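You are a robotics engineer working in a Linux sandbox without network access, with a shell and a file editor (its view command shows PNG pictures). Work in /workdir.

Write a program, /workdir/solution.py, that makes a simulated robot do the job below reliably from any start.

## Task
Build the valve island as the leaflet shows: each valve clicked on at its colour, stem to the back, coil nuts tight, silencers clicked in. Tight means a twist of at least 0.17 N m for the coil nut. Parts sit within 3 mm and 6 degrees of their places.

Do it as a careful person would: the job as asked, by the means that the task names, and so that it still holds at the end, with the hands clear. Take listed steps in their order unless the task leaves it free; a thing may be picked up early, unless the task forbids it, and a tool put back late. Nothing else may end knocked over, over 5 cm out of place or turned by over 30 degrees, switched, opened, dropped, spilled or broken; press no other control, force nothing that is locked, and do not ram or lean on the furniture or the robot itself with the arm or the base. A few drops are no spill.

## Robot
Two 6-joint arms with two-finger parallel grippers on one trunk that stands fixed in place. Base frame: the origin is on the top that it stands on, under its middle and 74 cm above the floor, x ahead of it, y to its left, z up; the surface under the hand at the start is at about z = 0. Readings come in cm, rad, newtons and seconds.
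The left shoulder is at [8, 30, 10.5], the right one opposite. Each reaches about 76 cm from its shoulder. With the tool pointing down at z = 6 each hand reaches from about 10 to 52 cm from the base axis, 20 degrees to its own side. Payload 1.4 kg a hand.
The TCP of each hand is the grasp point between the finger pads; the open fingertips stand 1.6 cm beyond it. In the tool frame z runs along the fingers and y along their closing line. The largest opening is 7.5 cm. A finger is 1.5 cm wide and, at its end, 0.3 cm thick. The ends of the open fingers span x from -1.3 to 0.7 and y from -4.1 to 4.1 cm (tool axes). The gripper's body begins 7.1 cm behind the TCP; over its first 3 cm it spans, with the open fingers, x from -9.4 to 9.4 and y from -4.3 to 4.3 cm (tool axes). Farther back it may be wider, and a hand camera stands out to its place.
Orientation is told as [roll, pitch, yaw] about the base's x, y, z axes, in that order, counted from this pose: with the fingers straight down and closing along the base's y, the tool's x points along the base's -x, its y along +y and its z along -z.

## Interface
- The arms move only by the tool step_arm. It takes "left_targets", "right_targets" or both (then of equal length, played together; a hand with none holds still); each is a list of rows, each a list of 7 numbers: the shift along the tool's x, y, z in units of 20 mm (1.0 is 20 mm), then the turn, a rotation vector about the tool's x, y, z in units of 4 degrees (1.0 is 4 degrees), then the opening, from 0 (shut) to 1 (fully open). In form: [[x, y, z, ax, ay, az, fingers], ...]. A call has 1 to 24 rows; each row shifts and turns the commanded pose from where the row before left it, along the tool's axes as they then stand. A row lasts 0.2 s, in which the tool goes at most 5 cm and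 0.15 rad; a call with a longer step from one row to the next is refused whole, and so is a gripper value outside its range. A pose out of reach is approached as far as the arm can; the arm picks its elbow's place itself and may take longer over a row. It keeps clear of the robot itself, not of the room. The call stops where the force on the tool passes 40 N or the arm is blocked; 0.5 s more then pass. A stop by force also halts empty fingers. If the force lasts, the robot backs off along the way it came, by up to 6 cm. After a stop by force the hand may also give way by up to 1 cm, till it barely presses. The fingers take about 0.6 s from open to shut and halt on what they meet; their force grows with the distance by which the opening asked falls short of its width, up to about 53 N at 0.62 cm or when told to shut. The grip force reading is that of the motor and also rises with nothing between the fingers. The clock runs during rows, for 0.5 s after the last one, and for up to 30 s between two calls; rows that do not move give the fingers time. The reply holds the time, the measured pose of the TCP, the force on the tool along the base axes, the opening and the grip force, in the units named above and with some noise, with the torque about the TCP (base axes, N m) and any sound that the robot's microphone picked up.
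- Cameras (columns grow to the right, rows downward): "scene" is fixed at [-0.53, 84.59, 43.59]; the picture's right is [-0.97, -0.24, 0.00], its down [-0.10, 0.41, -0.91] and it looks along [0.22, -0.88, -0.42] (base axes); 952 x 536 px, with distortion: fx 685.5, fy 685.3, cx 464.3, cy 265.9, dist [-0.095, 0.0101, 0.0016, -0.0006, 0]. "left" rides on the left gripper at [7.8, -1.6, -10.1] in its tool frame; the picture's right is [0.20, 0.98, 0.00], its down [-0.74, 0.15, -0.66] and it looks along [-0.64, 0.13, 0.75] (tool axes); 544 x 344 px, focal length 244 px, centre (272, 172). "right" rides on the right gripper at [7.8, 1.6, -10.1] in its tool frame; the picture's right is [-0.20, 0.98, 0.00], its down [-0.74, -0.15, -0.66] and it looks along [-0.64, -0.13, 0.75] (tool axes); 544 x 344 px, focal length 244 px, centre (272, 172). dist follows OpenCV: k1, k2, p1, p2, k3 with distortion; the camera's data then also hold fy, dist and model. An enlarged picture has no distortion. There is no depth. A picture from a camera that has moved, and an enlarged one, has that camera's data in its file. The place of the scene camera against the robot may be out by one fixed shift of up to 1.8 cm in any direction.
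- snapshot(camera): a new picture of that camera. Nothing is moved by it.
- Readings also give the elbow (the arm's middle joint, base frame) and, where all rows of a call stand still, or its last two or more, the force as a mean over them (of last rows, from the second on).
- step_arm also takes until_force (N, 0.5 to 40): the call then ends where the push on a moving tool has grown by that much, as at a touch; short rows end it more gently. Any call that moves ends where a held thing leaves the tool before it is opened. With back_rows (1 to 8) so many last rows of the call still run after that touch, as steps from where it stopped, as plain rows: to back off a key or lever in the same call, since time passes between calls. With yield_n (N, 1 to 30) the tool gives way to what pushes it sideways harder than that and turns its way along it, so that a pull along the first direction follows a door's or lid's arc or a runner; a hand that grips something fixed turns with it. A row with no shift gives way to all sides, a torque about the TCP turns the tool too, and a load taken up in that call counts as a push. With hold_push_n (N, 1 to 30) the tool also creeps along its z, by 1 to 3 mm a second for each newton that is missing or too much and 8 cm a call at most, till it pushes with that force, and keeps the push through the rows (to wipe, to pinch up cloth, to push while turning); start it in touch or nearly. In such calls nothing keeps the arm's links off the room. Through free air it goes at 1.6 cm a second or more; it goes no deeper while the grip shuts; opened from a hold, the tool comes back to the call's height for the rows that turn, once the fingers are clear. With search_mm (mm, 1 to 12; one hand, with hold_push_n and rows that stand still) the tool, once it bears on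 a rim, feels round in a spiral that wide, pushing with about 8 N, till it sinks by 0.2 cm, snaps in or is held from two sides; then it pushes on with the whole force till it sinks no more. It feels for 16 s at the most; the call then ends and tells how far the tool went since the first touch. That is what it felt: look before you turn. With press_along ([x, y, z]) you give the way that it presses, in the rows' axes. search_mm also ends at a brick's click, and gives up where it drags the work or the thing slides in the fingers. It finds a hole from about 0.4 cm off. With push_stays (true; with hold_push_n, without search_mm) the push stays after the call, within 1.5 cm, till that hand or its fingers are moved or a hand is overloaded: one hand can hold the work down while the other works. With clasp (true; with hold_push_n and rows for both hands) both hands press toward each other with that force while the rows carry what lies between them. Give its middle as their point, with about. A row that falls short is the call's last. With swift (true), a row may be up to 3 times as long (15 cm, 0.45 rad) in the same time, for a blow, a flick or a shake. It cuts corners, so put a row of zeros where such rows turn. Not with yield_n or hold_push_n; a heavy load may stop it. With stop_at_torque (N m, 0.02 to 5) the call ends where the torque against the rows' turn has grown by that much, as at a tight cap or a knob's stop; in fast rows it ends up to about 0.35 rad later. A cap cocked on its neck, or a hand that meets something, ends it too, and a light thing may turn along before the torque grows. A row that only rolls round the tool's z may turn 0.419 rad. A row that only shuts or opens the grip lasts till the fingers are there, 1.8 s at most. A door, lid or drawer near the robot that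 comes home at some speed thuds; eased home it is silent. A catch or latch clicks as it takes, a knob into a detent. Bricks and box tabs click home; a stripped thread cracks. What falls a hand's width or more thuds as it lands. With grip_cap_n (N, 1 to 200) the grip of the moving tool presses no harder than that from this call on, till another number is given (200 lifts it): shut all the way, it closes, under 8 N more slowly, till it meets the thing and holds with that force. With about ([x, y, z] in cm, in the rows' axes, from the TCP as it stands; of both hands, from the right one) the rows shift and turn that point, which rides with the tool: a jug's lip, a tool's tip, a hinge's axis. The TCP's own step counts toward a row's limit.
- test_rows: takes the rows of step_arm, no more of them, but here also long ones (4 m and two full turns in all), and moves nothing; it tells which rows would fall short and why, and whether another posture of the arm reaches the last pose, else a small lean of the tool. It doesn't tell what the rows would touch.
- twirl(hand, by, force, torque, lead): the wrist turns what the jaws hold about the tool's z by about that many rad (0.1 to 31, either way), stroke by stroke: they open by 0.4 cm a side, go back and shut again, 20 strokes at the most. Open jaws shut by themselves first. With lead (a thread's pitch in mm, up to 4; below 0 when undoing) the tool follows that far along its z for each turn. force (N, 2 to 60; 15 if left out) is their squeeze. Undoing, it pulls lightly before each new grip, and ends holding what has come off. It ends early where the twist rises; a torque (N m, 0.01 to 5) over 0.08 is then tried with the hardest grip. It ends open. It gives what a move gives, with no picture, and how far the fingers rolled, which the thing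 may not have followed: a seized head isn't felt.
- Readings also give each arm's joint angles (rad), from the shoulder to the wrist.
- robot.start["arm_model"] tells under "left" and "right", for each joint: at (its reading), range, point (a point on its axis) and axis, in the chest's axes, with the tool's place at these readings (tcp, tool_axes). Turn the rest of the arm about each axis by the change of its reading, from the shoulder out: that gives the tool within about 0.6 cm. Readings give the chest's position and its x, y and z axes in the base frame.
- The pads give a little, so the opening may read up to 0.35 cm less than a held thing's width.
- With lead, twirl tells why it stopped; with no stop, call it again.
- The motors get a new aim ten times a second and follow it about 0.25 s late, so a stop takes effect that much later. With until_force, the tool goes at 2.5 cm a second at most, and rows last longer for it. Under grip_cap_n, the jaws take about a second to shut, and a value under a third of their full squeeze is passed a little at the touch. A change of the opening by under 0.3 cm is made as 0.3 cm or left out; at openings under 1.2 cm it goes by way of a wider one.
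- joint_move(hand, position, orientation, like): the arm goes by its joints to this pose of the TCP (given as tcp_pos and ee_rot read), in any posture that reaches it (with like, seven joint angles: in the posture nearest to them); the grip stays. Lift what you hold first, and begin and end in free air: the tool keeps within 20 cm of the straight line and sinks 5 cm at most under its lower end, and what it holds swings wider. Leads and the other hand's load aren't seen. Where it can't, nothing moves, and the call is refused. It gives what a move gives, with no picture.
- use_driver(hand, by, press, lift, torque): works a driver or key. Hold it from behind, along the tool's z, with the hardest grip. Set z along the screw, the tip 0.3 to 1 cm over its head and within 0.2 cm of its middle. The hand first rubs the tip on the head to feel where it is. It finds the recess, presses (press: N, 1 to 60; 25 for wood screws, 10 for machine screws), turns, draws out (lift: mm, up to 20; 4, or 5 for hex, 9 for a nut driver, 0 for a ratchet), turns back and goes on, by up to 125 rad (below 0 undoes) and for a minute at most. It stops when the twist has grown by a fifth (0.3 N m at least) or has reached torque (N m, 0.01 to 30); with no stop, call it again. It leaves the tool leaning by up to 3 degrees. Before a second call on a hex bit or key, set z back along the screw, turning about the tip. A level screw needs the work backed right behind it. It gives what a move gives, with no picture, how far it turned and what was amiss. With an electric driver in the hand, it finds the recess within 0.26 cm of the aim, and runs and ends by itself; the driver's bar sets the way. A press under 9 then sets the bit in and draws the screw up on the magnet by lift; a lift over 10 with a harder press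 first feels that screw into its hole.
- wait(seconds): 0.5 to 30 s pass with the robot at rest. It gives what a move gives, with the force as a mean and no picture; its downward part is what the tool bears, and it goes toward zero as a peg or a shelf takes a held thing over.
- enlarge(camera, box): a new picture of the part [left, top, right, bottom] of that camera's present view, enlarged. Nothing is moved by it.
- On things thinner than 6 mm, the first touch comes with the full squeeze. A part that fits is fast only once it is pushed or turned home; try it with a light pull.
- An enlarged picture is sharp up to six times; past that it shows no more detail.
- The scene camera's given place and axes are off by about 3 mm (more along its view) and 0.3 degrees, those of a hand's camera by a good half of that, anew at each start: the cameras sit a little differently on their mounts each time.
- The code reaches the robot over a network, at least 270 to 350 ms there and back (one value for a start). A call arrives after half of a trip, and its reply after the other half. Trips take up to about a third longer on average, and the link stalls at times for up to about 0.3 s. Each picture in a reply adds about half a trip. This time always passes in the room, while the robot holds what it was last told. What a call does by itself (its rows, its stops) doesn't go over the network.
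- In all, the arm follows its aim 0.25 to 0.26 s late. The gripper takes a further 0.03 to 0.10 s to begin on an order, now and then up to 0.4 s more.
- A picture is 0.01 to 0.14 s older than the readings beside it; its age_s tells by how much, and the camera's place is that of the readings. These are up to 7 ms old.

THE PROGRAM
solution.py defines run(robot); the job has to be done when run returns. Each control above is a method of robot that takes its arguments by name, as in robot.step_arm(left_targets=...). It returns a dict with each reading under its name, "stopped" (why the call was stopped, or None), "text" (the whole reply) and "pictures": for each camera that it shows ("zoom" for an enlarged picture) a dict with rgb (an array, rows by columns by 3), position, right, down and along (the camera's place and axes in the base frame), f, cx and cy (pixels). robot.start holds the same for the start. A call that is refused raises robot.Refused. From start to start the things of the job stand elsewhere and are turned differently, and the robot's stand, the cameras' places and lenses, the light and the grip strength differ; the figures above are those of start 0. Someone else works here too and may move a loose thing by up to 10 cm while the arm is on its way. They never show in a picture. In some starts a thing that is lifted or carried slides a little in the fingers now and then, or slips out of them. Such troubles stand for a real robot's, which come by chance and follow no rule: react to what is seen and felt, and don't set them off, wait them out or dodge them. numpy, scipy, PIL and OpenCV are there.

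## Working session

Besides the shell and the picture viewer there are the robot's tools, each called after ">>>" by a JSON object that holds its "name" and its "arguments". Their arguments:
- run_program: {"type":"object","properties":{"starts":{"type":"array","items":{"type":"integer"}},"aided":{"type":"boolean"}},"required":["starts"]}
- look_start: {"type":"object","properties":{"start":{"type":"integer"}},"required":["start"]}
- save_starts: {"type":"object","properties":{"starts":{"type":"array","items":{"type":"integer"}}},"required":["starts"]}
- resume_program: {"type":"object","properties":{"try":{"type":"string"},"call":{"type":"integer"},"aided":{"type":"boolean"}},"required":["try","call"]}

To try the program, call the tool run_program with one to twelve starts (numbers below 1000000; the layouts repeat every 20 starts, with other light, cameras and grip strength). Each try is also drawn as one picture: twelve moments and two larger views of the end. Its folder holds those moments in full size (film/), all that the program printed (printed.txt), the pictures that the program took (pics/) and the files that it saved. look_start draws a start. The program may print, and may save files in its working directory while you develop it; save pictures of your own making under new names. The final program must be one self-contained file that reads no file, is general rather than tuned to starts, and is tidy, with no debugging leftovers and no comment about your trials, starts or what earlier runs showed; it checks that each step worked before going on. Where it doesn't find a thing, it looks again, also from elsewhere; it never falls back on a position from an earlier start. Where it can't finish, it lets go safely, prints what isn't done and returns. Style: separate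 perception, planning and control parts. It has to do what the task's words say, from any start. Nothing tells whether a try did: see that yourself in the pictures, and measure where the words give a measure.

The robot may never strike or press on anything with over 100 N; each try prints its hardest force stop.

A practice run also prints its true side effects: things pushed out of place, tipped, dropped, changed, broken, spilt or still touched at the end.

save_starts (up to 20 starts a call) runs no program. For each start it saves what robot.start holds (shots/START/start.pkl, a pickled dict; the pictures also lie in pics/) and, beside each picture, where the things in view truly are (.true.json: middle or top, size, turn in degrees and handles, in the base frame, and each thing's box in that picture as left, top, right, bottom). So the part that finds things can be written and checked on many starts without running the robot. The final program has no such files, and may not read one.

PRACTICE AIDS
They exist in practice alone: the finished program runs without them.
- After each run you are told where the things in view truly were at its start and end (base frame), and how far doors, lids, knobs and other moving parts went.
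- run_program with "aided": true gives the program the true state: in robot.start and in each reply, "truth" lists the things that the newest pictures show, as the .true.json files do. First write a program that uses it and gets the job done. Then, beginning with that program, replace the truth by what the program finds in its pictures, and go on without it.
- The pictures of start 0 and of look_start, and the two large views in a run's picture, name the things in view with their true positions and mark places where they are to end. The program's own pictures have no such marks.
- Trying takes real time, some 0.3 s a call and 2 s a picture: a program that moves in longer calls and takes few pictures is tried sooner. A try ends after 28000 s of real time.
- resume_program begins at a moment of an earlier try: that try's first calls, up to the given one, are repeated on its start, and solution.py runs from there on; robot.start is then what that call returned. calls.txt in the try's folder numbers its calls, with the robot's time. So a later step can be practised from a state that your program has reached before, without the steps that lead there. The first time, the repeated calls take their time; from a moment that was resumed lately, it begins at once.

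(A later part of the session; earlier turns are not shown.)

```bash
cd /workdir; cat src/j_fitting.py src/k_job.py
```

```text
# ======================================================================================
# Control: mounting parts on the manifold, and tightening the nuts
# ======================================================================================

NUDGES = 0.15 * np.array([0 * X, 0 * X, X, -X, Y, -Y])
SEAT_SHIFT, SEAT_TURN, COIL_TURN = 0.22, 4 * DEG, 4.5 * DEG
PLACE_SHIFT, PLACE_TURN = 0.3, 6 * DEG
STRADDLE, WIDE_OF_COIL, WIDE_OF_NUT = 1.8, 4.4, 5.2
RUNNING_GRIP, TURNING_SPEED = 25, 3.4
THREAD_PITCH, FREE_TURNS, MOST_TURNS, SLACK_STEPS = 0.1, 5.3, 10, 40


class TwistGauge:
    """Tells from the wrist's torque, less what it reads while the nut runs free, whether the nut seats and is tight."""

    SEATING, TIGHT = 0.13, 0.32

    def __init__(self):
        self.idle, self.firm, self.patience = [0.1], [0.0, 0.0], 0

    def note(self, reading):
        twist = reading - np.median(self.idle)
        if self.seating:
            self.firm.append(twist)
        elif twist < self.SEATING:
            self.idle.append(reading)
        self.patience = 8 if twist > self.SEATING else max(0, self.patience - 1)

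    @property
    def seating(self):
        return self.patience > 0

    @property
    def tight(self):
        return np.mean(sorted(self.firm)[-2:]) > self.TIGHT


class Fitter(Worker):
    """A worker that also mounts parts."""

    def __init__(self, robot):
        super().__init__(robot)
        self.gauges = collections.defaultdict(TwistGauge)

    def _sighted_shot(self, points):
        """A picture in which the manifold has been sighted, if possible one enlarged round points; or None."""
        for zoom in (points, None):
            shot = self.shoot(zoom)
            if self.scene.sight_manifold(shot):
                return shot
        return None

    def see_island(self, seat, more=()):
        """Measures the hand against the manifold, from a picture round a seat."""
        shot = self._sighted_shot(np.vstack([moved(seat, CROSS * (4, 7, 3)), *more]))
        if shot is None:
            raise Trouble("the manifold was not seen")
        self.arm.trim_by(shot)
        return shot

    def _see_held_at(self, y):
        part = self.held
        self.see_grip(self.see_island(seat_pose(self.scene, part.kind, y), moved(self.arm.pose @ part.grip, part.kind.shape.corners)))

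    def _goal(self, y, above, nudge=0):
        """The tool's pose that has the held part over its seat."""
        kind = self.held.kind
        return shifted(nearest_tool(kind, seat_pose(self.scene, kind, y, above), self.held.grip, self.arm.pose), nudge)

    def _height(self, y):
        """How far the held part is above its seat."""
        return (self.arm.pose @ self.held.grip - seat_pose(self.scene, self.held.kind, y))[2, 3]

    def _click(self, tool, point, most):
        """Presses ever harder at a point of the tool. Tells whether a click was heard."""
        for force in np.arange(10, most + 1, 3):
            self.arm.press(tool, -force * Z, point)
            log("   push", force, (self.arm.pose - tool)[:3, 3], self.arm.reply[self.arm.hand + "_ft_force"], self.arm.clicked)  #dev
            if self.arm.clicked or (self.arm.pose - tool)[2, 3] < -0.3:
                break
        return self.arm.clicked

    def _lower(self, y, nudge):
        """Lines the held part up with its pins, stem or hole, and lowers it with a light push."""
        arm, entry = self.arm, self.held.kind.seat.entry
        self._see_held_at(y)
        if self._height(y) < entry:
            self.rise(entry + 0.6 - self._height(y))
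        arm.line(self._goal(y, entry + 0.35, nudge), 0.8, rest=1)
        arm.settle(self._goal(y, entry + 0.35, nudge), 0.06, tries=3)
        self._see_held_at(y)
        log("  over", err(self, arm, seat_pose(self.scene, self.held.kind, y)), truth_of(self.held, arm.pose @ self.held.grip))  #dev
        arm.settle(self._goal(y, entry + 0.35, nudge), 0.06, tries=4)
        if np.linalg.norm((self._goal(y, entry, nudge) - arm.pose)[:2, 3]) > 0.4:
            raise Trouble("the %s cannot be lined up" % self.held.kind.name)
        arm.line(self._goal(y, entry - 0.5, nudge), 0.3, free=False)
        arm.press(self._goal(y, entry - 0.5), -4 * Z, self.held.grip[:3, 3])
        log("  entered", err(self, arm, seat_pose(self.scene, self.held.kind, y)), arm.reply[arm.hand + "_ft_force"])  #dev

    def _drive(self, y):
        """Takes a lowered part as far home as its grip can. Tells whether it is on its guides."""
        arm, part, kind = self.arm, self.held, self.held.kind
        if self._height(y) > kind.seat.entry - 0.1:
            return False
        if kind is NUT:
            return self._start_thread(y)
        if kind.seat.push:
            if self._click(self._goal(y, 0), part.grip[:3, 3], 22):
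                return True
            self._see_held_at(y)
        if self._height(y) > kind.seat.entry - 0.25:
            return False
        if kind is COIL:
            arm.line(self._goal(y, 0), 0.5, free=False)
            arm.press(self._goal(y, 0), -3 * Z, part.grip[:3, 3])
        return True

    def mount(self, move):
        """Puts the held part on its seat and lets go; a nut is only started on its thread."""
        arm, part, y, kind = self.arm, self.held, move.place.y, self.held.kind
        self.hover(arm.hand, plan_nut_entry(self.scene, move) if kind is NUT else move.put, move.place.rise)
        arm.clicked = False
        for nudge in NUDGES:
            self._lower(y, nudge)
            if self._drive(y):
                break
            arm.relax()
            self.rise(1)
        else:
            raise Trouble("the %s does not go on" % kind.name)
        part.home = arm.clicked or not kind.seat.push
        self.release(seat_pose(self.scene, kind, y), rise_over(kind, np.eye(4)) + 0.5, y)

    def secure(self, part):
        """Looks whether a part sits on its seat, presses it down if it is not home, and notes how it is left."""
        for presses_left in (2, 1, 0):
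            off = self.inspect(part)
            if off is None:
                self.scene.forget(part, part.middle, True)
                raise Trouble("the %s is not on its seat" % part.kind.name)
            if part.home and np.abs(off[:2]).max() < 0.4 and off[2] < SEAT_SHIFT and np.abs(off[3:]).max() < SEAT_TURN:
                part.firm, part.pose = True, seat_pose(self.scene, part.kind, part.seat)
                return
            if not presses_left or np.abs(off[:2]).max() > 0.4 or abs(off[5]) > SEAT_TURN:
                break
            self.press_down(part)
        part.seat, part.mishaps = None, part.mishaps + 1
        raise Trouble("the %s does not sit well" % part.kind.name)

    def inspect(self, part):
        """A part's small step from its seat, seen from where the hand is or else from elsewhere; None if it is not there."""
        seat, off, best = seat_pose(self.scene, part.kind, part.seat), None, FAIR_PART
        for attempt in range(3):
            if attempt:
                self.look_at(moved(seat, part.kind.shape.solids[0].corners), 17)
            shot = self._sighted_shot(moved(seat, CROSS * (4, 7, 4)))
            fit = shot and self.scene.fit_seated(shot, part)
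            if fit and fit.quality > best:
                off, best = self.scene.off_seat(shot, part, fit), fit.quality
            if best > GOOD_PART:
                break
        return off

    def review(self):
        """Looks at every part that shows on the island, and more closely at any that seems amiss. Returns the faults."""
        def in_place(part, off):
            if off is not None and part.kind is COIL:
                return abs(off[5]) < PLACE_TURN
            return off is not None and np.linalg.norm(off[:3]) < PLACE_SHIFT and np.linalg.norm(off[3:]) < PLACE_TURN

        scene = self.scene
        doubtful = [part for part in scene.parts if part.mounted and part.kind is not GASKET]
        shot = self.look_at(moved(scene.manifold, [(-1.5, y, z) for y in PORTS + STATIONS for z in (5, 9)]), 22, -X[None])
        for part in list(doubtful) if shot and shot.sighted is not None else ():
            fit = scene.fit_seated(shot, part)
            if fit.quality > GOOD_PART and in_place(part, scene.off_seat(shot, part, fit)):
                doubtful.remove(part)
        return ["a %s does not seem to be in its place" % part.kind.name
                for part in doubtful if not in_place(part, self.inspect(part))]

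    def _come_down(self, part, tip, opening, yaw_step, above):
        """Brings the fingertips to some way above a height on a part at its seat. Returns the tool's pose for that height."""
        hand, tool = plan_upright(self.scene, part, tip, opening, yaw_step)
        if hand is None:
            raise Trouble("the %s cannot be reached on its seat" % part.kind.name)
        seat = seat_pose(self.scene, part.kind, part.seat)
        self.hover(hand, tool, rise_over(part.kind, np.eye(4)), opening)
        self.see_island(seat)
        tool = seat_pose(self.scene, part.kind, part.seat) @ inverse(seat) @ tool
        self.arm.line(shifted(tool, above * Z), 1.0, rest=1)
        self.arm.settle(shifted(tool, above * Z), 0.1, tries=3)
        return tool

    def press_down(self, part):
        """Presses on the top of a part with the fingertips."""
        kind = part.kind
        top, proud = kind.shape.solids[0].corners[:, 2].max(), part.pose[2, 3] - kind.seat.z
        tool = self._come_down(part, top, *((SHUT, 30 * DEG) if kind.round else (STRADDLE, HALF)), proud + 0.5)
        arm = self.arm
        arm.line(tool, 0.3, free=False)
        if kind.seat.push:
            arm.clicked = False
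            self._click(tool, FINGER_TIP * Z, kind.seat.push)
        else:
            arm.press(tool, -5 * Z, FINGER_TIP * Z)
        part.home = True
        arm.relax()
        self.rise(rise_over(kind, np.eye(4)))

    def square_up(self, coil, error):
        """Turns back a coil that has crept round its stem by an angle."""
        tool = self._come_down(coil, 1.6, WIDE_OF_COIL, QUARTER, 0)
        arm = self.arm
        arm.fingers(0, FIRM_GRIP)
        arm.line(tool @ turned(0.3 * error * Z), 0.5, rest=1, free=False)
        arm.relax()
        arm.fingers(WIDE_OF_COIL)
        self.rise(rise_over(COIL, np.eye(4)))

    def _start_thread(self, y):
        """Gives the held nut a first stroke, leaning on it lightly. Tells whether it then sits on its stem."""
        arm, nut = self.arm, self.held
        tools = plan_first_stroke(self.scene, arm.hand, y, self._goal(y, self._height(y)))
        arm.relax()
        arm.fingers(0, RUNNING_GRIP)
        arm.follow(arm.posture(frame(-0.25 * Z) @ tools), TURNING_SPEED, free=False)
        self._see_held_at(y)
        off = (inverse(seat_pose(self.scene, NUT, y)) @ arm.pose @ nut.grip)[:3, 3]
        log("  started", len(tools), off, truth_of(nut, arm.pose @ nut.grip))  #dev
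        nut.turns = len(tools) * STROKE_STEP / FULL
        if np.linalg.norm(off[:2]) < 0.6 and off[2] < NUT.seat.entry - 0.1 or self._holds_against_pull():
            return True
        arm.follow(arm.posture(frame(Z) @ tools[::-1]), TURNING_SPEED, free=False)
        return False

    def _holds_against_pull(self):
        """Tries the held part with a light pull."""
        height = self.arm.pose[2, 3]
        self.rise(1.2)
        return self.arm.pose[2, 3] < height + 0.45

    def _round_nut(self, nut, yaws, lift=0.0):
        """Tool poses for a grip on a nut, at the height to which it has come down."""
        return upright_tools(seat_pose(self.scene, NUT, nut.seat, max(0, nut.proud - 0.1)), NUT_GRIP + lift, yaws)

    def _turn(self, nut, yaws, lift, **options):
        self.arm.follow(self.arm.posture(self._round_nut(nut, yaws, lift)), TURNING_SPEED, **options)

    def _grip_nut(self, nut, yaw, force):
        self.arm.settle(self._round_nut(nut, [yaw])[0], 0.2, tries=4, vertical=0.8)
        self.arm.fingers(0, force)
        if abs(self.arm.width - 2.25) > 0.35:
            raise Trouble("the nut was not gripped well")

    def _stroke(self, nut, yaws):
        """Grips the nut and turns it clockwise: lightly while it runs, and in small firm steps once it seats.

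        Returns the yaws that were passed.
        """
        arm, gauge, done = self.arm, self.gauges[nut], 1
        self._grip_nut(nut, yaws[0], FIRM_GRIP if gauge.seating else RUNNING_GRIP)
        while done < len(yaws) and not gauge.tight:
            seating = gauge.seating
            step = yaws[done:][:1 if seating else 12 if nut.turns > FREE_TURNS else 46]
            self._turn(nut, step, -0.05, free=False)
            turns = len(step) * STROKE_STEP / FULL
            done, nut.turns, nut.proud = done + len(step), nut.turns + turns, nut.proud - turns * THREAD_PITCH
            gauge.note(arm.twist)
            log("   twist %.2f" % arm.twist, gauge.seating, "%.2f" % nut.turns, "lead %.3f" % (arm.chain.backward(arm.aim) - arm.q)[5], arm.width, moved(inverse(seat_pose(self.scene, NUT, nut.seat)) @ arm.pose, FINGER_TIP * Z))  #dev
            if gauge.seating != seating:
                arm.fingers(0, FIRM_GRIP if gauge.seating else RUNNING_GRIP)
        if gauge.seating:
            arm.relax()
        arm.fingers(WIDE_OF_NUT)
        return yaws[:done]

    def _measure_nut(self, nut):
        off = self.inspect(nut)
        if off is None or np.abs(off[:2]).max() > 0.5:
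            self.scene.forget(nut, nut.middle, True)
            raise Trouble("a coil nut is not on its stem")
        nut.proud = max(0, off[2])
        nut.pose = seat_pose(self.scene, NUT, nut.seat, nut.proud)

    def _straddle(self, nut, end):
        """Brings open fingers round a nut, at one end of the longest stroke. Returns the stroke's yaws."""
        hand, yaws = plan_strokes(self.scene, nut.seat)
        if len(yaws) < 8:
            raise Trouble("no hand can turn a coil nut")
        self.hover(hand, self._round_nut(nut, yaws)[end], 2.5, WIDE_OF_NUT)
        self.see_island(seat_pose(self.scene, NUT, nut.seat))
        self.arm.line(self._round_nut(nut, yaws, 0.1)[end], 0.8, rest=1)
        return yaws

    def _run_down(self, nut):
        """Turns a nut stroke by stroke until its twist is well over what is asked."""
        yaws, limit = self._straddle(nut, 0), nut.turns + MOST_TURNS
        while True:
            passed = self._stroke(nut, yaws)
            if self.gauges[nut].tight or nut.turns > limit:
                break
            self._turn(nut, passed[::-1], 0.1, rest=1)
        self.rise(2.5)
        log("tighten", self.arm.hand, len(yaws), self.gauges[nut].tight, np.array(self.gauges[nut].firm), nut.turns)  #dev

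    def _slacken(self, nut):
        """Undoes a nut just enough to free its coil."""
        yaws = self._straddle(nut, -1)[::-1][:SLACK_STEPS]
        self._grip_nut(nut, yaws[0], FIRM_GRIP)
        del self.gauges[nut]
        self._turn(nut, yaws[1:], 0, rest=1, free=False)
        nut.turns -= len(yaws) * STROKE_STEP / FULL
        self.arm.relax()
        self.arm.fingers(WIDE_OF_NUT)
        self.rise(2.5)

    def tighten(self, nut):
        """Tightens a nut, and checks that it is down and that its coil has stayed square."""
        self._measure_nut(nut)
        if not self.gauges[nut].tight:
            self._run_down(nut)
            self._measure_nut(nut)
        if nut.proud > SEAT_SHIFT and self.gauges[nut].tight:
            self.press_down(nut)
            self._measure_nut(nut)
        if nut.proud > SEAT_SHIFT or not self.gauges[nut].tight:
            del self.gauges[nut]
            raise Trouble("a coil nut is not tight")
        coil = next(part for part in self.scene.parts if part.kind is COIL and part.seat == nut.seat)
        off = self.inspect(coil)
        if off is not None and abs(off[5]) > COIL_TURN and coil.mishaps < 3:
            coil.mishaps += 1
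            self._slacken(nut)
            self.square_up(coil, off[5])
            raise Trouble("a coil has turned on its stem")
        nut.firm = True


# ======================================================================================
# The job
# ======================================================================================

PATIENCE = 8


class Job:
    """Takes the leaflet's steps in their order, and tries each again after trouble."""

    def __init__(self, robot):
        self.robot, self.fitter = robot, Fitter(robot)
        self.scene, self.attempt = self.fitter.scene, 0

    def steps(self):
        """Each kind of part with the seats that it goes on."""
        valves = [(VALVES[colour], (y,)) for colour, y in zip(self.scene.colours, STATIONS)]
        return [(GASKET, STATIONS), *valves, (COIL, STATIONS), (NUT, STATIONS), (SILENCER, PORTS)]

    def open_seats(self, kind, seats):
        return [y for y in seats if not any(p.kind is kind and p.seat == y and p.firm for p in self.scene.parts)]

    def undone(self):
        """What is left to do, in words."""
        if self.scene.colours is None:
            return ["everything"]
        return ["%d x %s" % (len(left), kind.name) for kind, seats in self.steps() if (left := self.open_seats(kind, seats))]

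    def persist(self, action, *arguments):
        """Does something, and after trouble recovers and does it again."""
        for self.attempt in range(PATIENCE):
            try:
                if self.attempt:
                    self.fitter.recover()
                return action(*arguments)
            except (Trouble, self.robot.Refused) as trouble:
                log("TROUBLE", trouble)  #dev
                reason = str(trouble)
        raise Trouble(reason)

    def survey(self):
        self.fitter.survey(0.15 if self.attempt else 0.0, 2 if self.attempt < 2 else 1)

    def next_move(self, kind, goals):
        """Has a hand take a part, unless one is held, and tells where that part goes."""
        fitter, scene = self.fitter, self.scene
        move = None
        if fitter.held is None:
            if not scene.loose(kind) or kind in scene.last_seen:
                fitter.find(kind)
            for coil in scene.loose(kind) if kind is COIL else ():
                fitter.read_label(coil)
            move = plan_move(scene, scene.loose(kind), goals, fitter.random, np.clip(self.attempt - 1, 0, 3))
            if move is None:
                fitter.look_round(scene.loose(kind))
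                raise Trouble("no %s can be gripped" % kind.name)
            fitter.take(move)
            move = adapted(scene, move)
        move = move or plan_held(scene, fitter.held, fitter.arm.hand, fitter.arm.width, goals, fitter.random)
        if move is None:
            fitter.lay_down()
            raise Trouble("the %s cannot be mounted from its grip" % kind.name)
        return move

    def install(self, kind, seats):
        """Gets one more part of a kind onto one of the seats, by way of the table if it must be gripped anew."""
        fitter = self.fitter
        for _ in range(7):
            started = [p for p in self.scene.parts if p.kind is kind and p.mounted and not p.firm]
            if started:
                return (fitter.tighten if kind is NUT else fitter.secure)(started[0])
            move = self.next_move(kind, [seat_of(self.scene, kind, y) for y in seats])
            (fitter.mount if move.place.final else fitter.set_down)(move)
        raise Trouble("the %s cannot be brought to its seat" % kind.name)

    def build(self):
        """Builds the island. Returns the faults that a last look at it shows."""
        self.persist(self.survey)
        save_state(self.fitter, "survey")  #dev
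        for kind, seats in self.steps():
            while left := self.open_seats(kind, seats):
                self.persist(self.install, kind, left)
                save_state(self.fitter, "p%d" % sum(p.mounted for p in self.scene.parts))  #dev
        return self.persist(self.fitter.review)

    def withdraw(self):
        """Lays down what is held, and takes the hands clear."""
        if self.fitter.held is not None:
            self.fitter.recover()
        if self.fitter.held is not None:
            self.fitter.lay_down()
        self.fitter.park()


def run(robot):
    job = Job(robot)
    try:
        faults = job.build()
    except Trouble as trouble:
        faults = [str(trouble)]
    try:
        job.persist(job.withdraw)
    except Trouble as trouble:
        faults.append("the hands are not clear: %s" % trouble)
    faults += ["not mounted: " + left for left in job.undone()]
    print("Not done: " + "; ".join(faults) if faults else "The valve island is built.")
```

```bash
cd /workdir; cat dev/build.sh dev/rb.sh dev/e15.py dev/sum.sh dev/logp.py; cat dev/h5.py; ls runs | tail -30
```

```text
#!/bin/bash
# build.sh: final program.  build.sh extra...: development program with logging and extras
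cd /workdir
if [ $# -eq 0 ]; then cat src/[a-z]_*.py | grep -v '#dev$' > solution.py; else cat src/[a-z]_*.py "$@" > solution.py; fi
python -m py_compile solution.py
#!/bin/bash
# rb.sh run state extra.py : build a resuming program
cd /workdir;d=$(ls -d runs/$1*|head -1)
python - $d/state_$2.pkl <<'P' > /tmp/state.py
import sys,zlib,base64,pickle
b=open(sys.argv[1],'rb').read();print('import zlib,base64\nSTATE_DATA=zlib.decompress(base64.b64decode(%r))'%base64.b64encode(zlib.compress(b)));print(sys.argv[1],'call',pickle.loads(b)['calls'],file=sys.stderr)
P
dev/build.sh dev/logp.py /tmp/state.py dev/$3
_play0=Arm._play
def _play1(self,aims,**o):
    _play0(self,aims,**o);log('    play',len(aims),'pos',self.pose[:3,3],'q',(self.q*1000).round(),'lead',((self.chain.backward(self.aim)-self.q)*1000).round(),'first',((self.chain.backward(aims[0])-self.q)*1000).round(),'F',self.reply[self.hand+'_ft_force'])
Arm._play=_play1
_settle0=Arm.settle
def _settle1(self,T,*a,**k):
    log('  settle to',T[:3,3],(self.posture(T)*1000).round(),'fr',(self.friction.state.T*1000).round().tolist());return _settle0(self,T,*a,**k)
Arm.settle=_settle1
def _stop(self,*a): raise SystemExit
Fitter.mount=_stop;Fitter.recover=_stop
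_run1=run
def run(robot):
    try: _run1(robot)
    except SystemExit: pass
#!/bin/bash
# sum.sh run : troubles of each start
for d in /workdir/runs/$1*; do echo "== $(basename $d): $(tail -1 $d/printed.txt | cut -c1-200) | $(grep END $d/log.txt | cut -c1-60)"; grep -E "TROUBLE|STOPPED|thud|TEXT.*reach" $d/log.txt | grep -v "every row" | cut -c1-170 | head -${2:-12}; done

import builtins,pickle,time,os
np.set_printoptions(precision=2,suppress=True,linewidth=170)
_LOG=open('log.txt','w');_T0=time.time();DEV=dict(n=0,truth=[],robot=None,calls=0,time=0)
def log(*a): builtins.print('[%d c%d p%d]'%(DEV['time'],DEV['calls'],DEV['n']),*a,file=_LOG,flush=True)
DUMP=True
_init=Scene.__init__
def _spy_init(self,*a): _init(self,*a);DEV['scene']=self
Scene.__init__=_spy_init
class Spy:
    def __init__(s,r): s._r=r;s.start=r.start;s.Refused=r.Refused;DEV['robot']=s
    def __getattr__(s,n):
        f=getattr(s._r,n)
        def g(**k):
            DEV['calls']+=1;r=f(**k);DEV['time']=r.get('time_s',DEV['time'])
            if r.get('pictures'): DEV['truth']=r.get('truth') or []
            if r.get('stopped'): log('   STOPPED',n,r['stopped'])
            for l in r['text'].split('\n'):
                if n=="twirl" and not l.startswith(("left_","right_","chest","time")) or "heard" in l.lower() or 'click' in l or 'thud' in l or ('reach' in l and 'every row' not in l): log('   TEXT',l[:200])
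            return r
        return g
def keep(shot,picture):
    DEV['n']+=1;shot.n=DEV['n'];shot.fits=[];shot.truth=DEV['truth'];shot.picture=picture
_NAMES={'black gasket':'gasket','solenoid coil':'coil'}
def truth_of(part,pose=None):
    c=moved(part.pose if pose is None else pose,part.kind.shape.middle)
    o=[o for o in DEV['truth'] if _NAMES.get(o['name'],o['name'])==part.kind.name]
    if not o: return ''
    o=min(o,key=lambda o:np.linalg.norm(c-o['centre']))
    return 'TRUTH %s yaw %s tilt %s err %s'%(o['centre'],o['yaw'],o['tilt'],c-o['centre'])
def show(shot,fit,name='manifold'):
    if not hasattr(shot,'n'): return
    if DUMP: pickle.dump(dict(n=shot.n,pic={**shot.picture,'rgb':cv2.imencode('.png',shot.picture['rgb'])[1]},balance=shot.view.balance,camera=shot.camera,tool=shot.tool,width=shot.width,name=name,pose=fit.pose,q=fit.quality,
        colours=DEV['scene'].colours,manifold=DEV['scene'].manifold,parts=[(p.kind.name,p.pose if p.grip is None else shot.tool@p.grip) for p in DEV['scene'].parts]),open('fits.pkl','ab'))
    view=shot.view;shot.fits.append(fit)
    im=np.clip(view.rgb*view.balance,0,255).astype(np.uint8)[:,:,::-1].copy()
    for f in shot.fits:
        e=f.edges
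        if e is None: continue
        px=view.project(moved(inverse(e.camera)@f.pose,e.points));w=e.nearest(e.linearised(f.pose)[0],1.5)[1]
        for p,k in zip(px,w): cv2.circle(im,(int((p[0]-.5)*16),int((p[1]-.5)*16)),12,(0,255,0) if k>.4 else (255,0,255),-1,cv2.LINE_AA,4)
    cv2.imwrite('f%03d.jpg'%shot.n,im[::-1,::-1],[1,90])
def save_state(w,name):
    sc=w.scene
    pickle.dump(dict(calls=DEV['calls'],n=DEV['n'],cal=w.calibration.__dict__|{'chains':{h:c.__dict__ for h,c in w.calibration.chains.items()}},hand=w.arm.hand,last=[(k.name,v) for k,v in sc.last_seen.items()],colours=sc.colours,rack=sc.rack,unseen=np.packbits(sc.clutter.unseen),balance=w.balance,
        parts=[p.__dict__|{'kind':p.kind.name} for p in sc.parts],arms={h:{k:v for k,v in a.__dict__.items() if k in('opening','in_step','aim','q','width')}|{'fr':a.friction.__dict__} for h,a in w.arms.items()},
        lens={h:{k:v for k,v in w.lenses[h].items()} for h in HANDS}),open('state_%s.pkl'%name,'wb'))
    log('STATE',name)
def load_state(w,data):
    c=pickle.loads(data);sc=w.scene
    for h,d in c['cal'].pop('chains').items(): w.calibration.chains[h].__dict__.update(d)
    w.calibration.__dict__.update(c['cal']);sc.colours=c['colours'];sc.manifold_shape=manifold_shape(sc.colours);sc.rack=c['rack']
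    sc.clutter.unseen=np.unpackbits(c['unseen'])[:sc.clutter.unseen.size].reshape(sc.clutter.unseen.shape)>0;w.balance=c['balance'];w.lenses=c['lens']
    K={k.name:k for k in NEEDED}
    for d in c['parts']:
        p=Part(K[d['kind']],None,0);m=d.pop('mounted',False);p.__dict__.update(d);p.firm=d.get("firm",d.get("tight") and d.get("seat") is not None);p.seat=min(STATIONS,key=lambda y:abs(y-(inverse(sc.manifold)@p.pose)[1,3])) if m else p.seat;p.kind=K[d['kind']];sc.parts.append(p)
        if p.grip is not None: w.held=p
    for h,d in c['arms'].items(): w.arms[h].friction.__dict__.update(d.pop('fr'));w.arms[h].__dict__.update(d)
    w.arm=w.arms[c.get('hand',max(HANDS,key=lambda h:np.abs(w.arms[h].q-PARKED).max()))];sc.last_seen={K[k]:v for k,v in c.get('last',[])}
    DEV['calls']=c['calls'];DEV['n']=c['n']
def resumed(robot,path):
    import copy
    data=STATE_DATA
    w=Fitter.__new__(Fitter);w.robot=robot=Spy(robot);cal=w.calibration=Calibration.__new__(Calibration);cal.chains={h:Chain.__new__(Chain) for h in HANDS}
    w.scene=Scene(cal);w.random=np.random.default_rng(0);w.held=None;w.arms={};w.gauges=collections.defaultdict(TwistGauge)
    for h in HANDS:
        a=w.arms[h]=Arm.__new__(Arm);a.robot=robot;a.hand=h;a.calibration=cal;a.chain=cal.chains[h];a.friction=Friction();a.clicked=False;a.trim=np.eye(4);a.reply=robot.start;a.twist=0
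    load_state(w,data);return w
def err(w,arm,seat):
    P=arm.pose@w.held.grip;T=nearest_tool(w.held.kind,seat,w.held.grip,arm.pose)@w.held.grip
    return to_step(inverse(T)@P)*(1,1,1,57,57,57)*([1]*6 if T[0,0]>0 else [-1,-1,1,-1,-1,1])

_run=run
_Job_init=Job.__init__
def _job_init(self,robot):
    if 'STATE_DATA' in globals():
        self.fitter=resumed(robot._r,'');self.robot=self.fitter.robot;self.scene=self.fitter.scene;self.attempt=0
        self.survey=lambda:None
        if 'prepare' in globals(): prepare(self)
    else: _Job_init(self,robot)
Job.__init__=_job_init
def run(robot):
    _run(Spy(robot))
    log('END','real %d s'%(time.time()-_T0),'cpu %d'%time.process_time())
from rp import *
w=state('041_start25','p11');sc=w.scene;cal=w.calibration
F=fits('041_start25')
def qof(n): 
    p=[d for d in F if d['n']==n][0]['pic'];return cal.chains['right'].backward(read_camera(p)@inverse(cal.mounts['right']))
a,b=qof(99),qof(100);print(a,b)
nut=sc.loose(NUT)[0];nut.grip=inverse(cal.tool('right',a))@shifted(nut.pose,2.8*Z)
room=Room(sc,'right',dict.fromkeys(HANDS,PARKED));load=moved(nut.grip,NUT.shape.skin)
path=room.route(a,b,2.2,load);print(path,room._spare(np.vstack([a,path]),2.2,load))
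P=np.vstack([a,path]);q=np.vstack([np.linspace(x,y,2+int(np.abs(y-x).max()/.12)) for x,y in zip(P,P[1:])])
r=room.around(q,2.2,load);J=cal.chains['right'].joints(q)
for i in range(len(q)): print(q[i],cal.tool('right',q[i])[:3,3],r[:,i],'elbow',J[i,1],'fore',J[i,2],'wrist',J[i,3])
037_start18
037_start19
037_start21
037_start25
038_start25
039_start1
039_start11
039_start13
039_start14
039_start21
039_start22
039_start23
039_start24
039_start25
039_start27
039_start5
039_start6
040_start0
041_start1
041_start11
041_start21
041_start23
041_start25
041_start28
041_start29
041_start30
041_start32
041_start35
041_start36
041_start5
```

>>> {"name": "resume_program", "arguments": {"try": "041_start32", "call": 52, "aided": true}}

```text
start 32: the program ran to its end; ended at 161 s after 13 calls; force stops 0; side effects: island gasket0 is still touched; island leaflet is still touched; picture: runs/042_start32/film.png
truly, at the start (base frame, cm): black gasket middle [48.2, 8.8, 1.6], turned -90.0 degrees; solenoid coil middle [13.7, -13.8, 1.4], turned 102.0 degrees; black gasket middle [48.2, 2.8, 1.6], turned -90.0 degrees; solenoid coil middle [38.4, -16.2, 1.4], turned -39.0 degrees; black gasket middle [48.3, -3.1, 1.6], turned -92.0 degrees; red valve middle [37.2, -7.8, 1.6], turned -144.0 degrees; coil nut middle [13.4, 23.1, 0.7], turned -106.0 degrees; yellow valve middle [34.5, 13.2, 3.4], turned -71.0 degrees; coil nut middle [35.7, 21.0, 0.7], turned -80.0 degrees; blue valve middle [38.3, 2.3, 1.6], turned 50.0 degrees; coil nut middle [45.3, 18.5, 0.7], turned -14.0 degrees; silencer middle [48.2, -9.2, 2.9], turned -90.0 degrees; silencer middle [48.2, -14.2, 2.9], turned -90.0 degrees; valve ball middle [43.7, 36.0, 2.1], turned -90.0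 degrees; valve ball middle [43.7, 40.4, 2.1], turned -90.0 degrees; red gasket middle [43.7, 45.4, 1.6], turned -90.0 degrees
truly, at the end (base frame, cm): black gasket middle [52.0, 6.7, 2.6], turned -91.0 degrees; solenoid coil middle [13.7, -13.8, 1.4], turned 102.0 degrees; black gasket middle [48.2, 2.8, 1.6], turned -90.0 degrees; black gasket middle [48.3, -3.1, 1.6], turned -92.0 degrees; solenoid coil middle [31.9, -21.5, 1.4], turned -108.0 degrees; coil nut middle [13.4, 23.1, 0.7], turned -106.0 degrees; yellow valve middle [34.5, 13.2, 3.4], turned -71.0 degrees; coil nut middle [35.7, 21.0, 0.7], turned -80.0 degrees; blue valve middle [38.3, 2.3, 1.6], turned 50.0 degrees; coil nut middle [45.3, 18.5, 0.7], turned -14.0 degrees; baffle nut middle [25.7, -52.0, 9.4], turned -90.0 degrees; filter bowl middle [25.7, -52.0, 8.2], turned -90.0 degrees; valve island leaflet middle [64.0, -4.4, 13.3], turned -90.0 degrees; bowl guard middle [25.7, -52.0, 7.7], turned -90.0 degrees; clogged element middle [25.7, -52.0, 6.9], turned -90.0 degrees; swirl ring middle [25.7, -52.0, 4.8], turned -90.0 degrees
```

```bash
cd /workdir; cat src/f_kinematics.py; cat src/b_models.py
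```

```text
# ======================================================================================
# Kinematics of the arms, and their calibration against the manifold
# ======================================================================================

HANDS = ("left", "right")
TOOL_DOWN = np.diag([-1.0, 1.0, -1.0])
STIFFNESS = np.array([80.0, 80.0, 80.0, 10.0, 10.0, 10.0])


def about(axis, angles):
    """Rotations about one of the three axes, for an array of angles."""
    i, j = (axis + 1) % 3, (axis + 2) % 3
    R = np.zeros((*np.shape(angles), 3, 3))
    R[..., axis, axis] = 1
    R[..., i, i] = R[..., j, j] = np.cos(angles)
    R[..., j, i] = np.sin(angles)
    R[..., i, j] = -R[..., j, i]
    return R


def read_pose(reply, hand):
    roll, pitch, yaw = reply[hand + "_ee_rot"]
    return frame(reply[hand + "_tcp_pos"], about(2, yaw) @ about(1, pitch) @ about(0, roll) @ TOOL_DOWN)


def read_camera(picture):
    u, _, v = np.linalg.svd(np.c_[picture["right"], picture["down"], picture["along"]])
    return frame(picture["position"], u @ v)


class Chain:
    """An arm with a waist, three pitch joints and a wrist whose two axes meet. Works on arrays of postures."""

    def __init__(self, model, chest):
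        used = [i for i, (low, high) in enumerate(model["range"]) if high > low]
        at, points, axes, self.limits = (np.array(model[k], float)[used] for k in ("at", "point", "axis", "range"))
        self.signs = np.sign([axes[0, 2], 1, 1, 1, axes[4, 0], axes[5, 2]])
        self.base = (points[0] + chest) * (1, 1, 0)
        wrist = points[5] + axes[5] * ((points[4] - points[5]) @ axes[5])
        upper, fore = points[2] - points[1], points[3] - points[2]
        self.shoulder = np.array([np.hypot(*(points[1] - points[0])[:2]), points[1, 2] + chest[2]])
        self.lengths = [np.linalg.norm(link) for link in (upper, fore, wrist - points[3])]
        self.crook = angle_between(upper, fore) - at[2]
        self.tool = np.array(model["tool_axes"]) @ (model["tcp"] - wrist)
        self.barred = []

    def joints(self, q):
        """Where the shoulder, the elbow, the forearm's end and the wrist are."""
        slopes = np.cumsum(q[..., 1:4], axis=-1) + (0, self.crook, 0)
        links = np.stack([np.sin(slopes), np.cos(slopes)], axis=-1) * np.array(self.lengths)[:, None]
        planar = self.shoulder + np.cumsum(np.concatenate([0 * links[..., :1, :], links], axis=-2), axis=-2)
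        waist = self.signs[0] * q[..., :1]
        return self.base + np.stack([planar[..., 0] * np.cos(waist), planar[..., 0] * np.sin(waist), planar[..., 1]], -1)

    def wrist_axes(self, q):
        return about(2, self.signs[0] * q[..., 0]) @ about(1, q[..., 1:4].sum(-1) - math.pi)

    def forward(self, q):
        T = np.zeros((*q.shape[:-1], 4, 4))
        T[..., :3, :3] = (self.wrist_axes(q) @ about(0, self.signs[4] * (q[..., 4] - math.pi / 2))
                          @ about(2, self.signs[5] * q[..., 5]) @ TOOL_DOWN)
        T[..., :3, 3] = self.joints(q)[..., 3, :] + T[..., :3, :3] @ self.tool
        T[..., 3, 3] = 1
        return T

    def backward(self, T):
        """The postures for tool poses, whatever the joints' limits."""
        wrist = T[..., :3, 3] - T[..., :3, :3] @ self.tool - self.base
        waist = np.arctan2(wrist[..., 1], wrist[..., 0])
        R = about(2, -waist) @ T[..., :3, :3] @ TOOL_DOWN
        pitch = np.arctan2(R[..., 0, 2], R[..., 2, 2]) + math.pi
        lean, roll = -np.arcsin(np.clip(R[..., 1, 2], -1, 1)), np.arctan2(R[..., 1, 0], R[..., 1, 1])
        upper, fore, drop = self.lengths
        out = np.hypot(wrist[..., 0], wrist[..., 1]) - drop * np.sin(pitch) - self.shoulder[0]
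        up = wrist[..., 2] - drop * np.cos(pitch) - self.shoulder[1]
        bend = np.arccos(np.clip((out ** 2 + up ** 2 - upper ** 2 - fore ** 2) / (2 * upper * fore), -1, 1))
        shoulder = np.arctan2(out, up) - np.arctan2(fore * np.sin(bend), upper + fore * np.cos(bend))
        elbow = bend - self.crook
        return self.signs * np.stack([waist, shoulder, elbow, pitch - shoulder - elbow, lean, roll], -1) + (
            0, 0, 0, 0, math.pi / 2, 0)

    def margin(self, q):
        """How far postures are from the nearest limit of a joint, or from a stretched elbow."""
        return np.minimum(np.minimum(q - self.limits[:, 0], self.limits[:, 1] - q).min(-1), q[..., 2] - 0.55)

    def slope(self, q, point):
        """How a point of the tool moves with each joint."""
        poses = self.forward(q + 1e-5 * np.eye(7, 6))
        places = poses[:, :3, :3] @ point + poses[:, :3, 3]
        return (places[:6] - places[6]) / 1e-5

    def wind_up(self, q, force, point):
        """How far the joints' aims must lead for the tool to press with a force (N) at a point of its own."""
        return self.slope(q, point) @ force / 100 / STIFFNESS


class Calibration:
    """Where the tools and their cameras truly are for given readings; learnt from sights of the manifold.

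    The state holds the manifold's place and turn, then for each arm six joint offsets, a shift and
    a small step of the camera on its mount.
    """

    RESIDUE = spread(0.09, 0.35 * DEG)

    def __init__(self, start):
        self.chains = {h: Chain(start["arm_model"][h], np.array(start["chest position"])) for h in HANDS}
        self.mounts = {h: inverse(read_pose(start, h)) @ read_camera(start["pictures"][h]) for h in HANDS}
        self.rest = {h: self.chains[h].backward(read_pose(start, h)) for h in HANDS}
        arm = np.r_[np.array([1, 1, 1.5, 3.5, 3, 1.5]) * DEG, [0.35] * 3, [0.15] * 3, [0.2 * DEG] * 3]
        self.state, self.covariance = np.zeros(33), np.diag(np.r_[30, 30, 0.3, arm, arm] ** 2)

    def _terms(self, hand, state=None):
        terms = (self.state if state is None else state)[3 + 15 * HANDS.index(hand):][:15]
        rest = self.chains[hand].forward(self.rest[hand] + np.outer((0, 1), terms[:6]))[:, :3, 3]
        return terms[:6], terms[6:9] + rest[0] - rest[1], terms[9:]

    def manifold(self, state=None):
        x, y, turn = (self.state if state is None else state)[:3]
        return frame((x, y, 0), about(2, turn))

    def tool(self, hand, q, state=None):
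        offsets, shift, _ = self._terms(hand, state)
        T = self.chains[hand].forward(q + offsets)
        T[..., :3, 3] += shift
        return T

    def mount(self, hand, state=None):
        return self.mounts[hand] @ from_step(self._terms(hand, state)[2])

    def camera(self, hand, q, state=None):
        return self.tool(hand, q, state) @ self.mount(hand, state)

    def posture(self, hand, T):
        """The readings at which the tool truly is at the given poses."""
        offsets, shift, _ = self._terms(hand)
        T = np.array(T)
        T[..., :3, 3] -= shift
        return self.chains[hand].backward(T) - offsets

    def leaning_posture(self, hand, T):
        """As posture; but where the wrist cannot pitch down so far, the tool leans outward as little as it must."""
        chain, T = self.chains[hand], np.array(T)
        for _ in range(5):
            q = self.posture(hand, T)
            excess, waist = np.maximum(0, q[..., 3] - chain.limits[3, 1] + 0.035), chain.signs[0] * q[..., 0]
            T[..., :3, :3] = about(2, waist) @ about(1, -0.6 * excess) @ about(2, -waist) @ T[..., :3, :3]
        return q

    def expect(self, hand, q, state=None):
        """The manifold's pose in the camera, its change with the state, and the noise of that model."""
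        state = self.state if state is None else state
        seen = [inverse(self.camera(hand, q, x)) @ self.manifold(x) for x in state + 1e-5 * np.eye(34, 33, -1)]
        slope = np.array([to_step(inverse(seen[0]) @ T) for T in seen[1:]]).T / 1e-5
        lever = adjoint(inverse(self.manifold(state)) @ self.tool(hand, q, state))
        return seen[0], slope, lever @ self.RESIDUE @ lever.T

    def doubt(self, hand, q):
        """Covariance of a small step of the manifold, as that camera would see it."""
        _, slope, noise = self.expect(hand, q)
        return slope @ self.covariance @ slope.T + noise

    def learn(self, hand, q, seen, covariance):
        """Takes in the manifold's pose as one camera saw it."""
        state = self.state
        for _ in range(3):
            expected, slope, noise = self.expect(hand, q, state)
            gain = self.covariance @ slope.T @ np.linalg.inv(slope @ self.covariance @ slope.T + noise + covariance)
            state = self.state + gain @ (to_step(inverse(expected) @ seen) + slope @ (state - self.state))
        self.state = state
        self.covariance = self.covariance - gain @ slope @ self.covariance
        self.covariance = (self.covariance + self.covariance.T) / 2

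    def blend(self, hand, q, seen, covariance):
        """The likeliest pose of the manifold in the camera, from a sight of it and from the model."""
        expected, _, noise = self.expect(hand, q)
        return expected @ from_step(noise @ np.linalg.solve(noise + covariance, to_step(inverse(expected) @ seen)))


# ======================================================================================
# Models of the things. Each has its origin at the middle of its foot, z up and x to the back.
# ======================================================================================

COLOURS = ("red", "yellow", "blue")
STATIONS = (5.8, 0.0, -5.8)
PORTS = (10.85, -10.85)
DECK = 2.6
PIN_PITCH, PIN_HEIGHT = 2.1, 1.2
GASKET_HEIGHT = 0.4
VALVE_HEIGHT, STEM_X, STEM_TOP = 3.0, 1.0, 6.7
VALVE_TOP = DECK + GASKET_HEIGHT + VALVE_HEIGHT
COIL_HEIGHT, NUT_HEIGHT = 2.8, 1.3
SPIGOT, SILENCER_HEIGHT = 1.4, 5.0
POSTS, POST_TOP = (6.0, 0.0, -6.0), 1.4
SOCKETS, SOCKET_FLOOR = (-12.0, -17.0), 0.4
LEAFLET_SLOPE = 1.9
FINGER_TIP, FULL_OPENING = 1.6, 7.5


def manifold_shape(colours):
    solids = [box("metal", (-3.6, 3.6), (-12.4, 12.4), (0, DECK)),
              box("metal", (-1.6, 1.6), (-14.4, 14.4), (0, 0.4), weight=0),
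              cylinder("any", (-3.6, PORTS[0], 1.5), 0.8, 2.0, -X, weight=0)]
    solids += [cylinder("steel", (0, y, 0.4), 0.6, 0.6, weight=0) for y in (13.5, -13.5)]
    marks = [disc("any", (0, y, DECK), 0.65) for y in PORTS]
    for y, colour in zip(STATIONS, colours):
        solids += [cylinder("steel", (x, y, DECK), 0.25, PIN_HEIGHT, weight=0) for x in (-PIN_PITCH, PIN_PITCH)]
        marks += [disc("any", (x, y, DECK), 0.3) for x in (-1, 0, 1)]
        marks += [box(colour, (-3.61, -3.0), (y - 1.5, y + 1.5), (1.1, DECK + 0.01))]
    return Shape(solids, marks)


def valve_shape(colour):
    solids = [box(colour, (-2.8, 2.8), (-1.6, 1.6), (1.0, VALVE_HEIGHT), bevel=0.05),
              box("metal", (-2.8, 2.8), (-1.6, 1.6), (0, 1.0), bevel=0.05),
              cylinder("steel", (STEM_X, 0, VALVE_HEIGHT), 0.45, 2.7, rims=()),
              cylinder("steel", (STEM_X, 0, STEM_TOP - 1), 0.4, 1, rims=(0.97,))]
    for y in (0.8, -0.8):
        solids += [cylinder("any", (-2.0, y, VALVE_HEIGHT), 0.48, 0.35, weight=0),
                   cylinder("any", (-2.0, y, VALVE_HEIGHT + 0.35), 0.42, 0.43, side="black", rims=(1,))]
    return Shape(solids)


def finger_shape(sign):
    """A finger in the tool's frame, with its pad at y = 0."""
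    tip = [(x, sign * y, z) for x, y, z in (
        (0.6, 0, 1.6), (0.6, 0.25, 1.6), (-0.7, 0, 1.6), (-0.7, 0.25, 1.6),
        (0.65, 0, -0.7), (0.65, 0.75, -0.7), (-2.7, 0, -0.7), (-2.7, 0.75, -0.7))]
    blade = tip[4:] + [(x, sign * y, z) for x, y, z in (
        (0.7, 0.3, -6.0), (0.7, 2.3, -6.0), (-5.6, 0.3, -4.0), (-5.6, 1.7, -4.0), (-6, 0.3, -6.0), (-6, 2.3, -6.0))]
    root = [(x, sign * y, z) for y in (0.3, 2.3) for x, z in (
        (0.7, -6.0), (0.7, -7.2), (-5.6, -4.0), (-9.4, -5.6), (-9.4, -7.2))]
    return Shape([polytope("finger", corners) for corners in (tip, blade, root)])


TABLE = Shape([box("mat", (-30, 90), (-120, 120), (-5, 0), weight=0)])
TRUNK = Shape([cylinder("any", (0, 0, 0), 5.2, 7), cylinder("any", (0, 0, 0), 3.7, 60, unit(Z - 0.25 * X))])
ARM_BASE = Shape([box("any", (-3.5, 3.5), (-10.3, 10.3), (0, 8.3))])
RACK = Shape([box("white", (-2.4, 2.4), (-9.5, 9.5), (0, 0.6)), box("white", (-2.4, 2.4), (-19.5, -9.5), (0, 1.8))]
             + [box("white", (-1.8, 1.8), (y - 0.8, y + 0.8), (0.6, POST_TOP), weight=0) for y in POSTS],
             [disc("any", (0, y, 1.8), 0.6) for y in SOCKETS])
FINGERS = {sign: finger_shape(sign) for sign in (1, -1)}
PALM = Shape([box("finger", (-9.4, 0.8), (-4.3, 4.3), (-9.4, -6.4)),
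              box("finger", (-9.3, -7.0), (-2.0, 2.0), (-11.4, -9.4)),
              cylinder("finger", (-4.4, 0, -21), 3.0, 11.6)])


def hand_bodies(tool, width):
    return [(PALM, tool)] + [(FINGERS[s], tool @ frame(Y * s * width / 2)) for s in (1, -1)]


def spins(count):
    return np.array([turned(Z * 2 * math.pi * k / count) for k in range(count)])


# Where a part belongs on the manifold: x and z, how far above that it first meets its guides, from how far above
# it is let go, the most that the tool may lean, and the push in N that takes it home.
Seat = collections.namedtuple("Seat", "x z entry drop tilt push")

# Where a part can be gripped: point, closing axis, width, how far the fingertips may pass the point, how far they
# may be off to a side, and what it costs to choose this.
Pinch = collections.namedtuple("Pinch", "point axis width depths aside cost")


class Kind:
    """A sort of part.

    ways: the turns after which it can rest, each with the yaw after which it looks the same again
    usual: how many of these ways occur unless it has fallen
    alike: the turns about its own z that change nothing
    stored: its height above the table where the rack holds it
    """

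    def __init__(self, name, colour, shape, ways, usual, alike, pinches, seat, stored=None):
        self.name, self.colour, self.shape, self.usual, self.stored = name, colour, shape, usual, stored
        self.alike, self.pinches, self.seat = spins(alike), pinches, seat
        self.round = alike > 4
        self.body = shape.solids[0].middle
        self.rests = [(self._resting(turn), period) for turn, period in ways]

    def seated(self, y, above=0.0):
        """Its pose on the manifold at a station or port."""
        return frame((self.seat.x, y, self.seat.z + above))

    def _resting(self, turn):
        R = rotation(turn)
        return frame(np.r_[-(R @ self.body)[:2], -(self.shape.corners @ R.T)[:, 2].min()], R)


FULL, HALF, QUARTER, UPRIGHT = 2 * math.pi, math.pi, math.pi / 2, np.zeros(3)
GASKET = Kind("gasket", "black",
              Shape([box("black", (-2.8, 2.8), (-1.5, 1.5), (0, GASKET_HEIGHT))],
                    [disc("any", (x, 0, GASKET_HEIGHT), 0.3, weight=0.3) for x in (-PIN_PITCH, -1, 0, 1, PIN_PITCH)]),
              [(UPRIGHT, HALF)], 1, 2,
              [Pinch((0, 0, 0.2), Y, 3.0, (0.1, 0.3, 0.5), 0, 0), Pinch((0, 0, 0.2), X, 5.6, (0.1, 0.3, 0.5), 0, 2.5)],
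              Seat(0, DECK, PIN_HEIGHT, 0.9, 0.45, 0), stored=POST_TOP)
VALVES = {colour: Kind(colour + " valve", colour, valve_shape(colour),
                       [(UPRIGHT, FULL), (X * QUARTER, FULL), (-X * QUARTER, FULL), (Y * QUARTER, FULL), (-Y * QUARTER, FULL)],
                       3, 1, [Pinch((0, 0, 1.6), Y, 3.2, (0.6, 1.1), 0, 0), Pinch((0, 0, 1.5), X, 5.6, (0.2, 0.6, 1.1), 0.7, 0.3)],
                       Seat(0, DECK + GASKET_HEIGHT, PIN_HEIGHT - GASKET_HEIGHT, 0, 0.3, 33))
          for colour in COLOURS}
COIL = Kind("coil", "black",
            Shape([box("black plastic", (-1.4, 1.4), (-1.4, 1.4), (0, COIL_HEIGHT))],
                  [disc("hole", (0, 0, COIL_HEIGHT), 0.56, weight=0.4), disc("hole", (0, 0, 0), 0.56, -Z, weight=0.4),
                   box("any", (-1.41, 1.41), (-1.1, 1.1), (0.95, 1.85), weight=0),
                   box("any", (-1.1, 1.1), (-1.41, 1.41), (0.95, 1.85), weight=0)]),
            [(UPRIGHT, QUARTER), (X * QUARTER, HALF)], 1, 1,
            [Pinch((0, 0, 1.4), axis, 2.8, (0.3, 0.9), 0.6, 0) for axis in (X, Y)],
            Seat(STEM_X, VALVE_TOP, STEM_TOP - VALVE_HEIGHT, 0, 0.3, 0))
NUT = Kind("coil nut", "brass",
           Shape([cylinder("polished brass", (0, 0, 0.1), 1.22, NUT_HEIGHT - 0.2, side="knurl", rims=(0,)),
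                  cylinder("polished brass", (0, 0, 0), 1.125, NUT_HEIGHT, rims=(1,))],
                 [disc("any", (0, 0, NUT_HEIGHT), 0.48)]),
           [(UPRIGHT, 0), (X * QUARTER, HALF)], 1, 24, [Pinch((0, 0, 0.65), Y, 2.4, (0.1, 0.35), 0, 0)],
           Seat(STEM_X, VALVE_TOP + COIL_HEIGHT, STEM_TOP - VALVE_HEIGHT - COIL_HEIGHT, 0, 0.15, 22))
SILENCER = Kind("silencer", "orange",
                Shape([cylinder("sinter", (0, 0, SPIGOT + 0.57), 0.9, SILENCER_HEIGHT - SPIGOT - 0.77),
                       cylinder("sinter", (0, 0, SILENCER_HEIGHT - 0.2), 0.7, 0.199, rims=(1,), weight=0.5),
                       cylinder("black", (0, 0, SPIGOT), 0.95, 0.57, rims=(0,)), cylinder("black", (0, 0, 0), 0.5, SPIGOT)]),
                [(UPRIGHT, 0), (Y * QUARTER, FULL), (Y * HALF, 0)], 2, 36,
                [Pinch((0, 0, 3.5), Y, 1.8, (0.5, 1.1), 0, 0), Pinch((0, 0, 2.5), Z, 5.0, (0.2, 0.6), 0.4, 0.3)],
                Seat(0, DECK - SPIGOT, SPIGOT, 0, 0.95, 33), stored=SOCKET_FLOOR)
NEEDED = {GASKET: 3, **{kind: 1 for kind in VALVES.values()}, COIL: 3, NUT: 3, SILENCER: 2}
```

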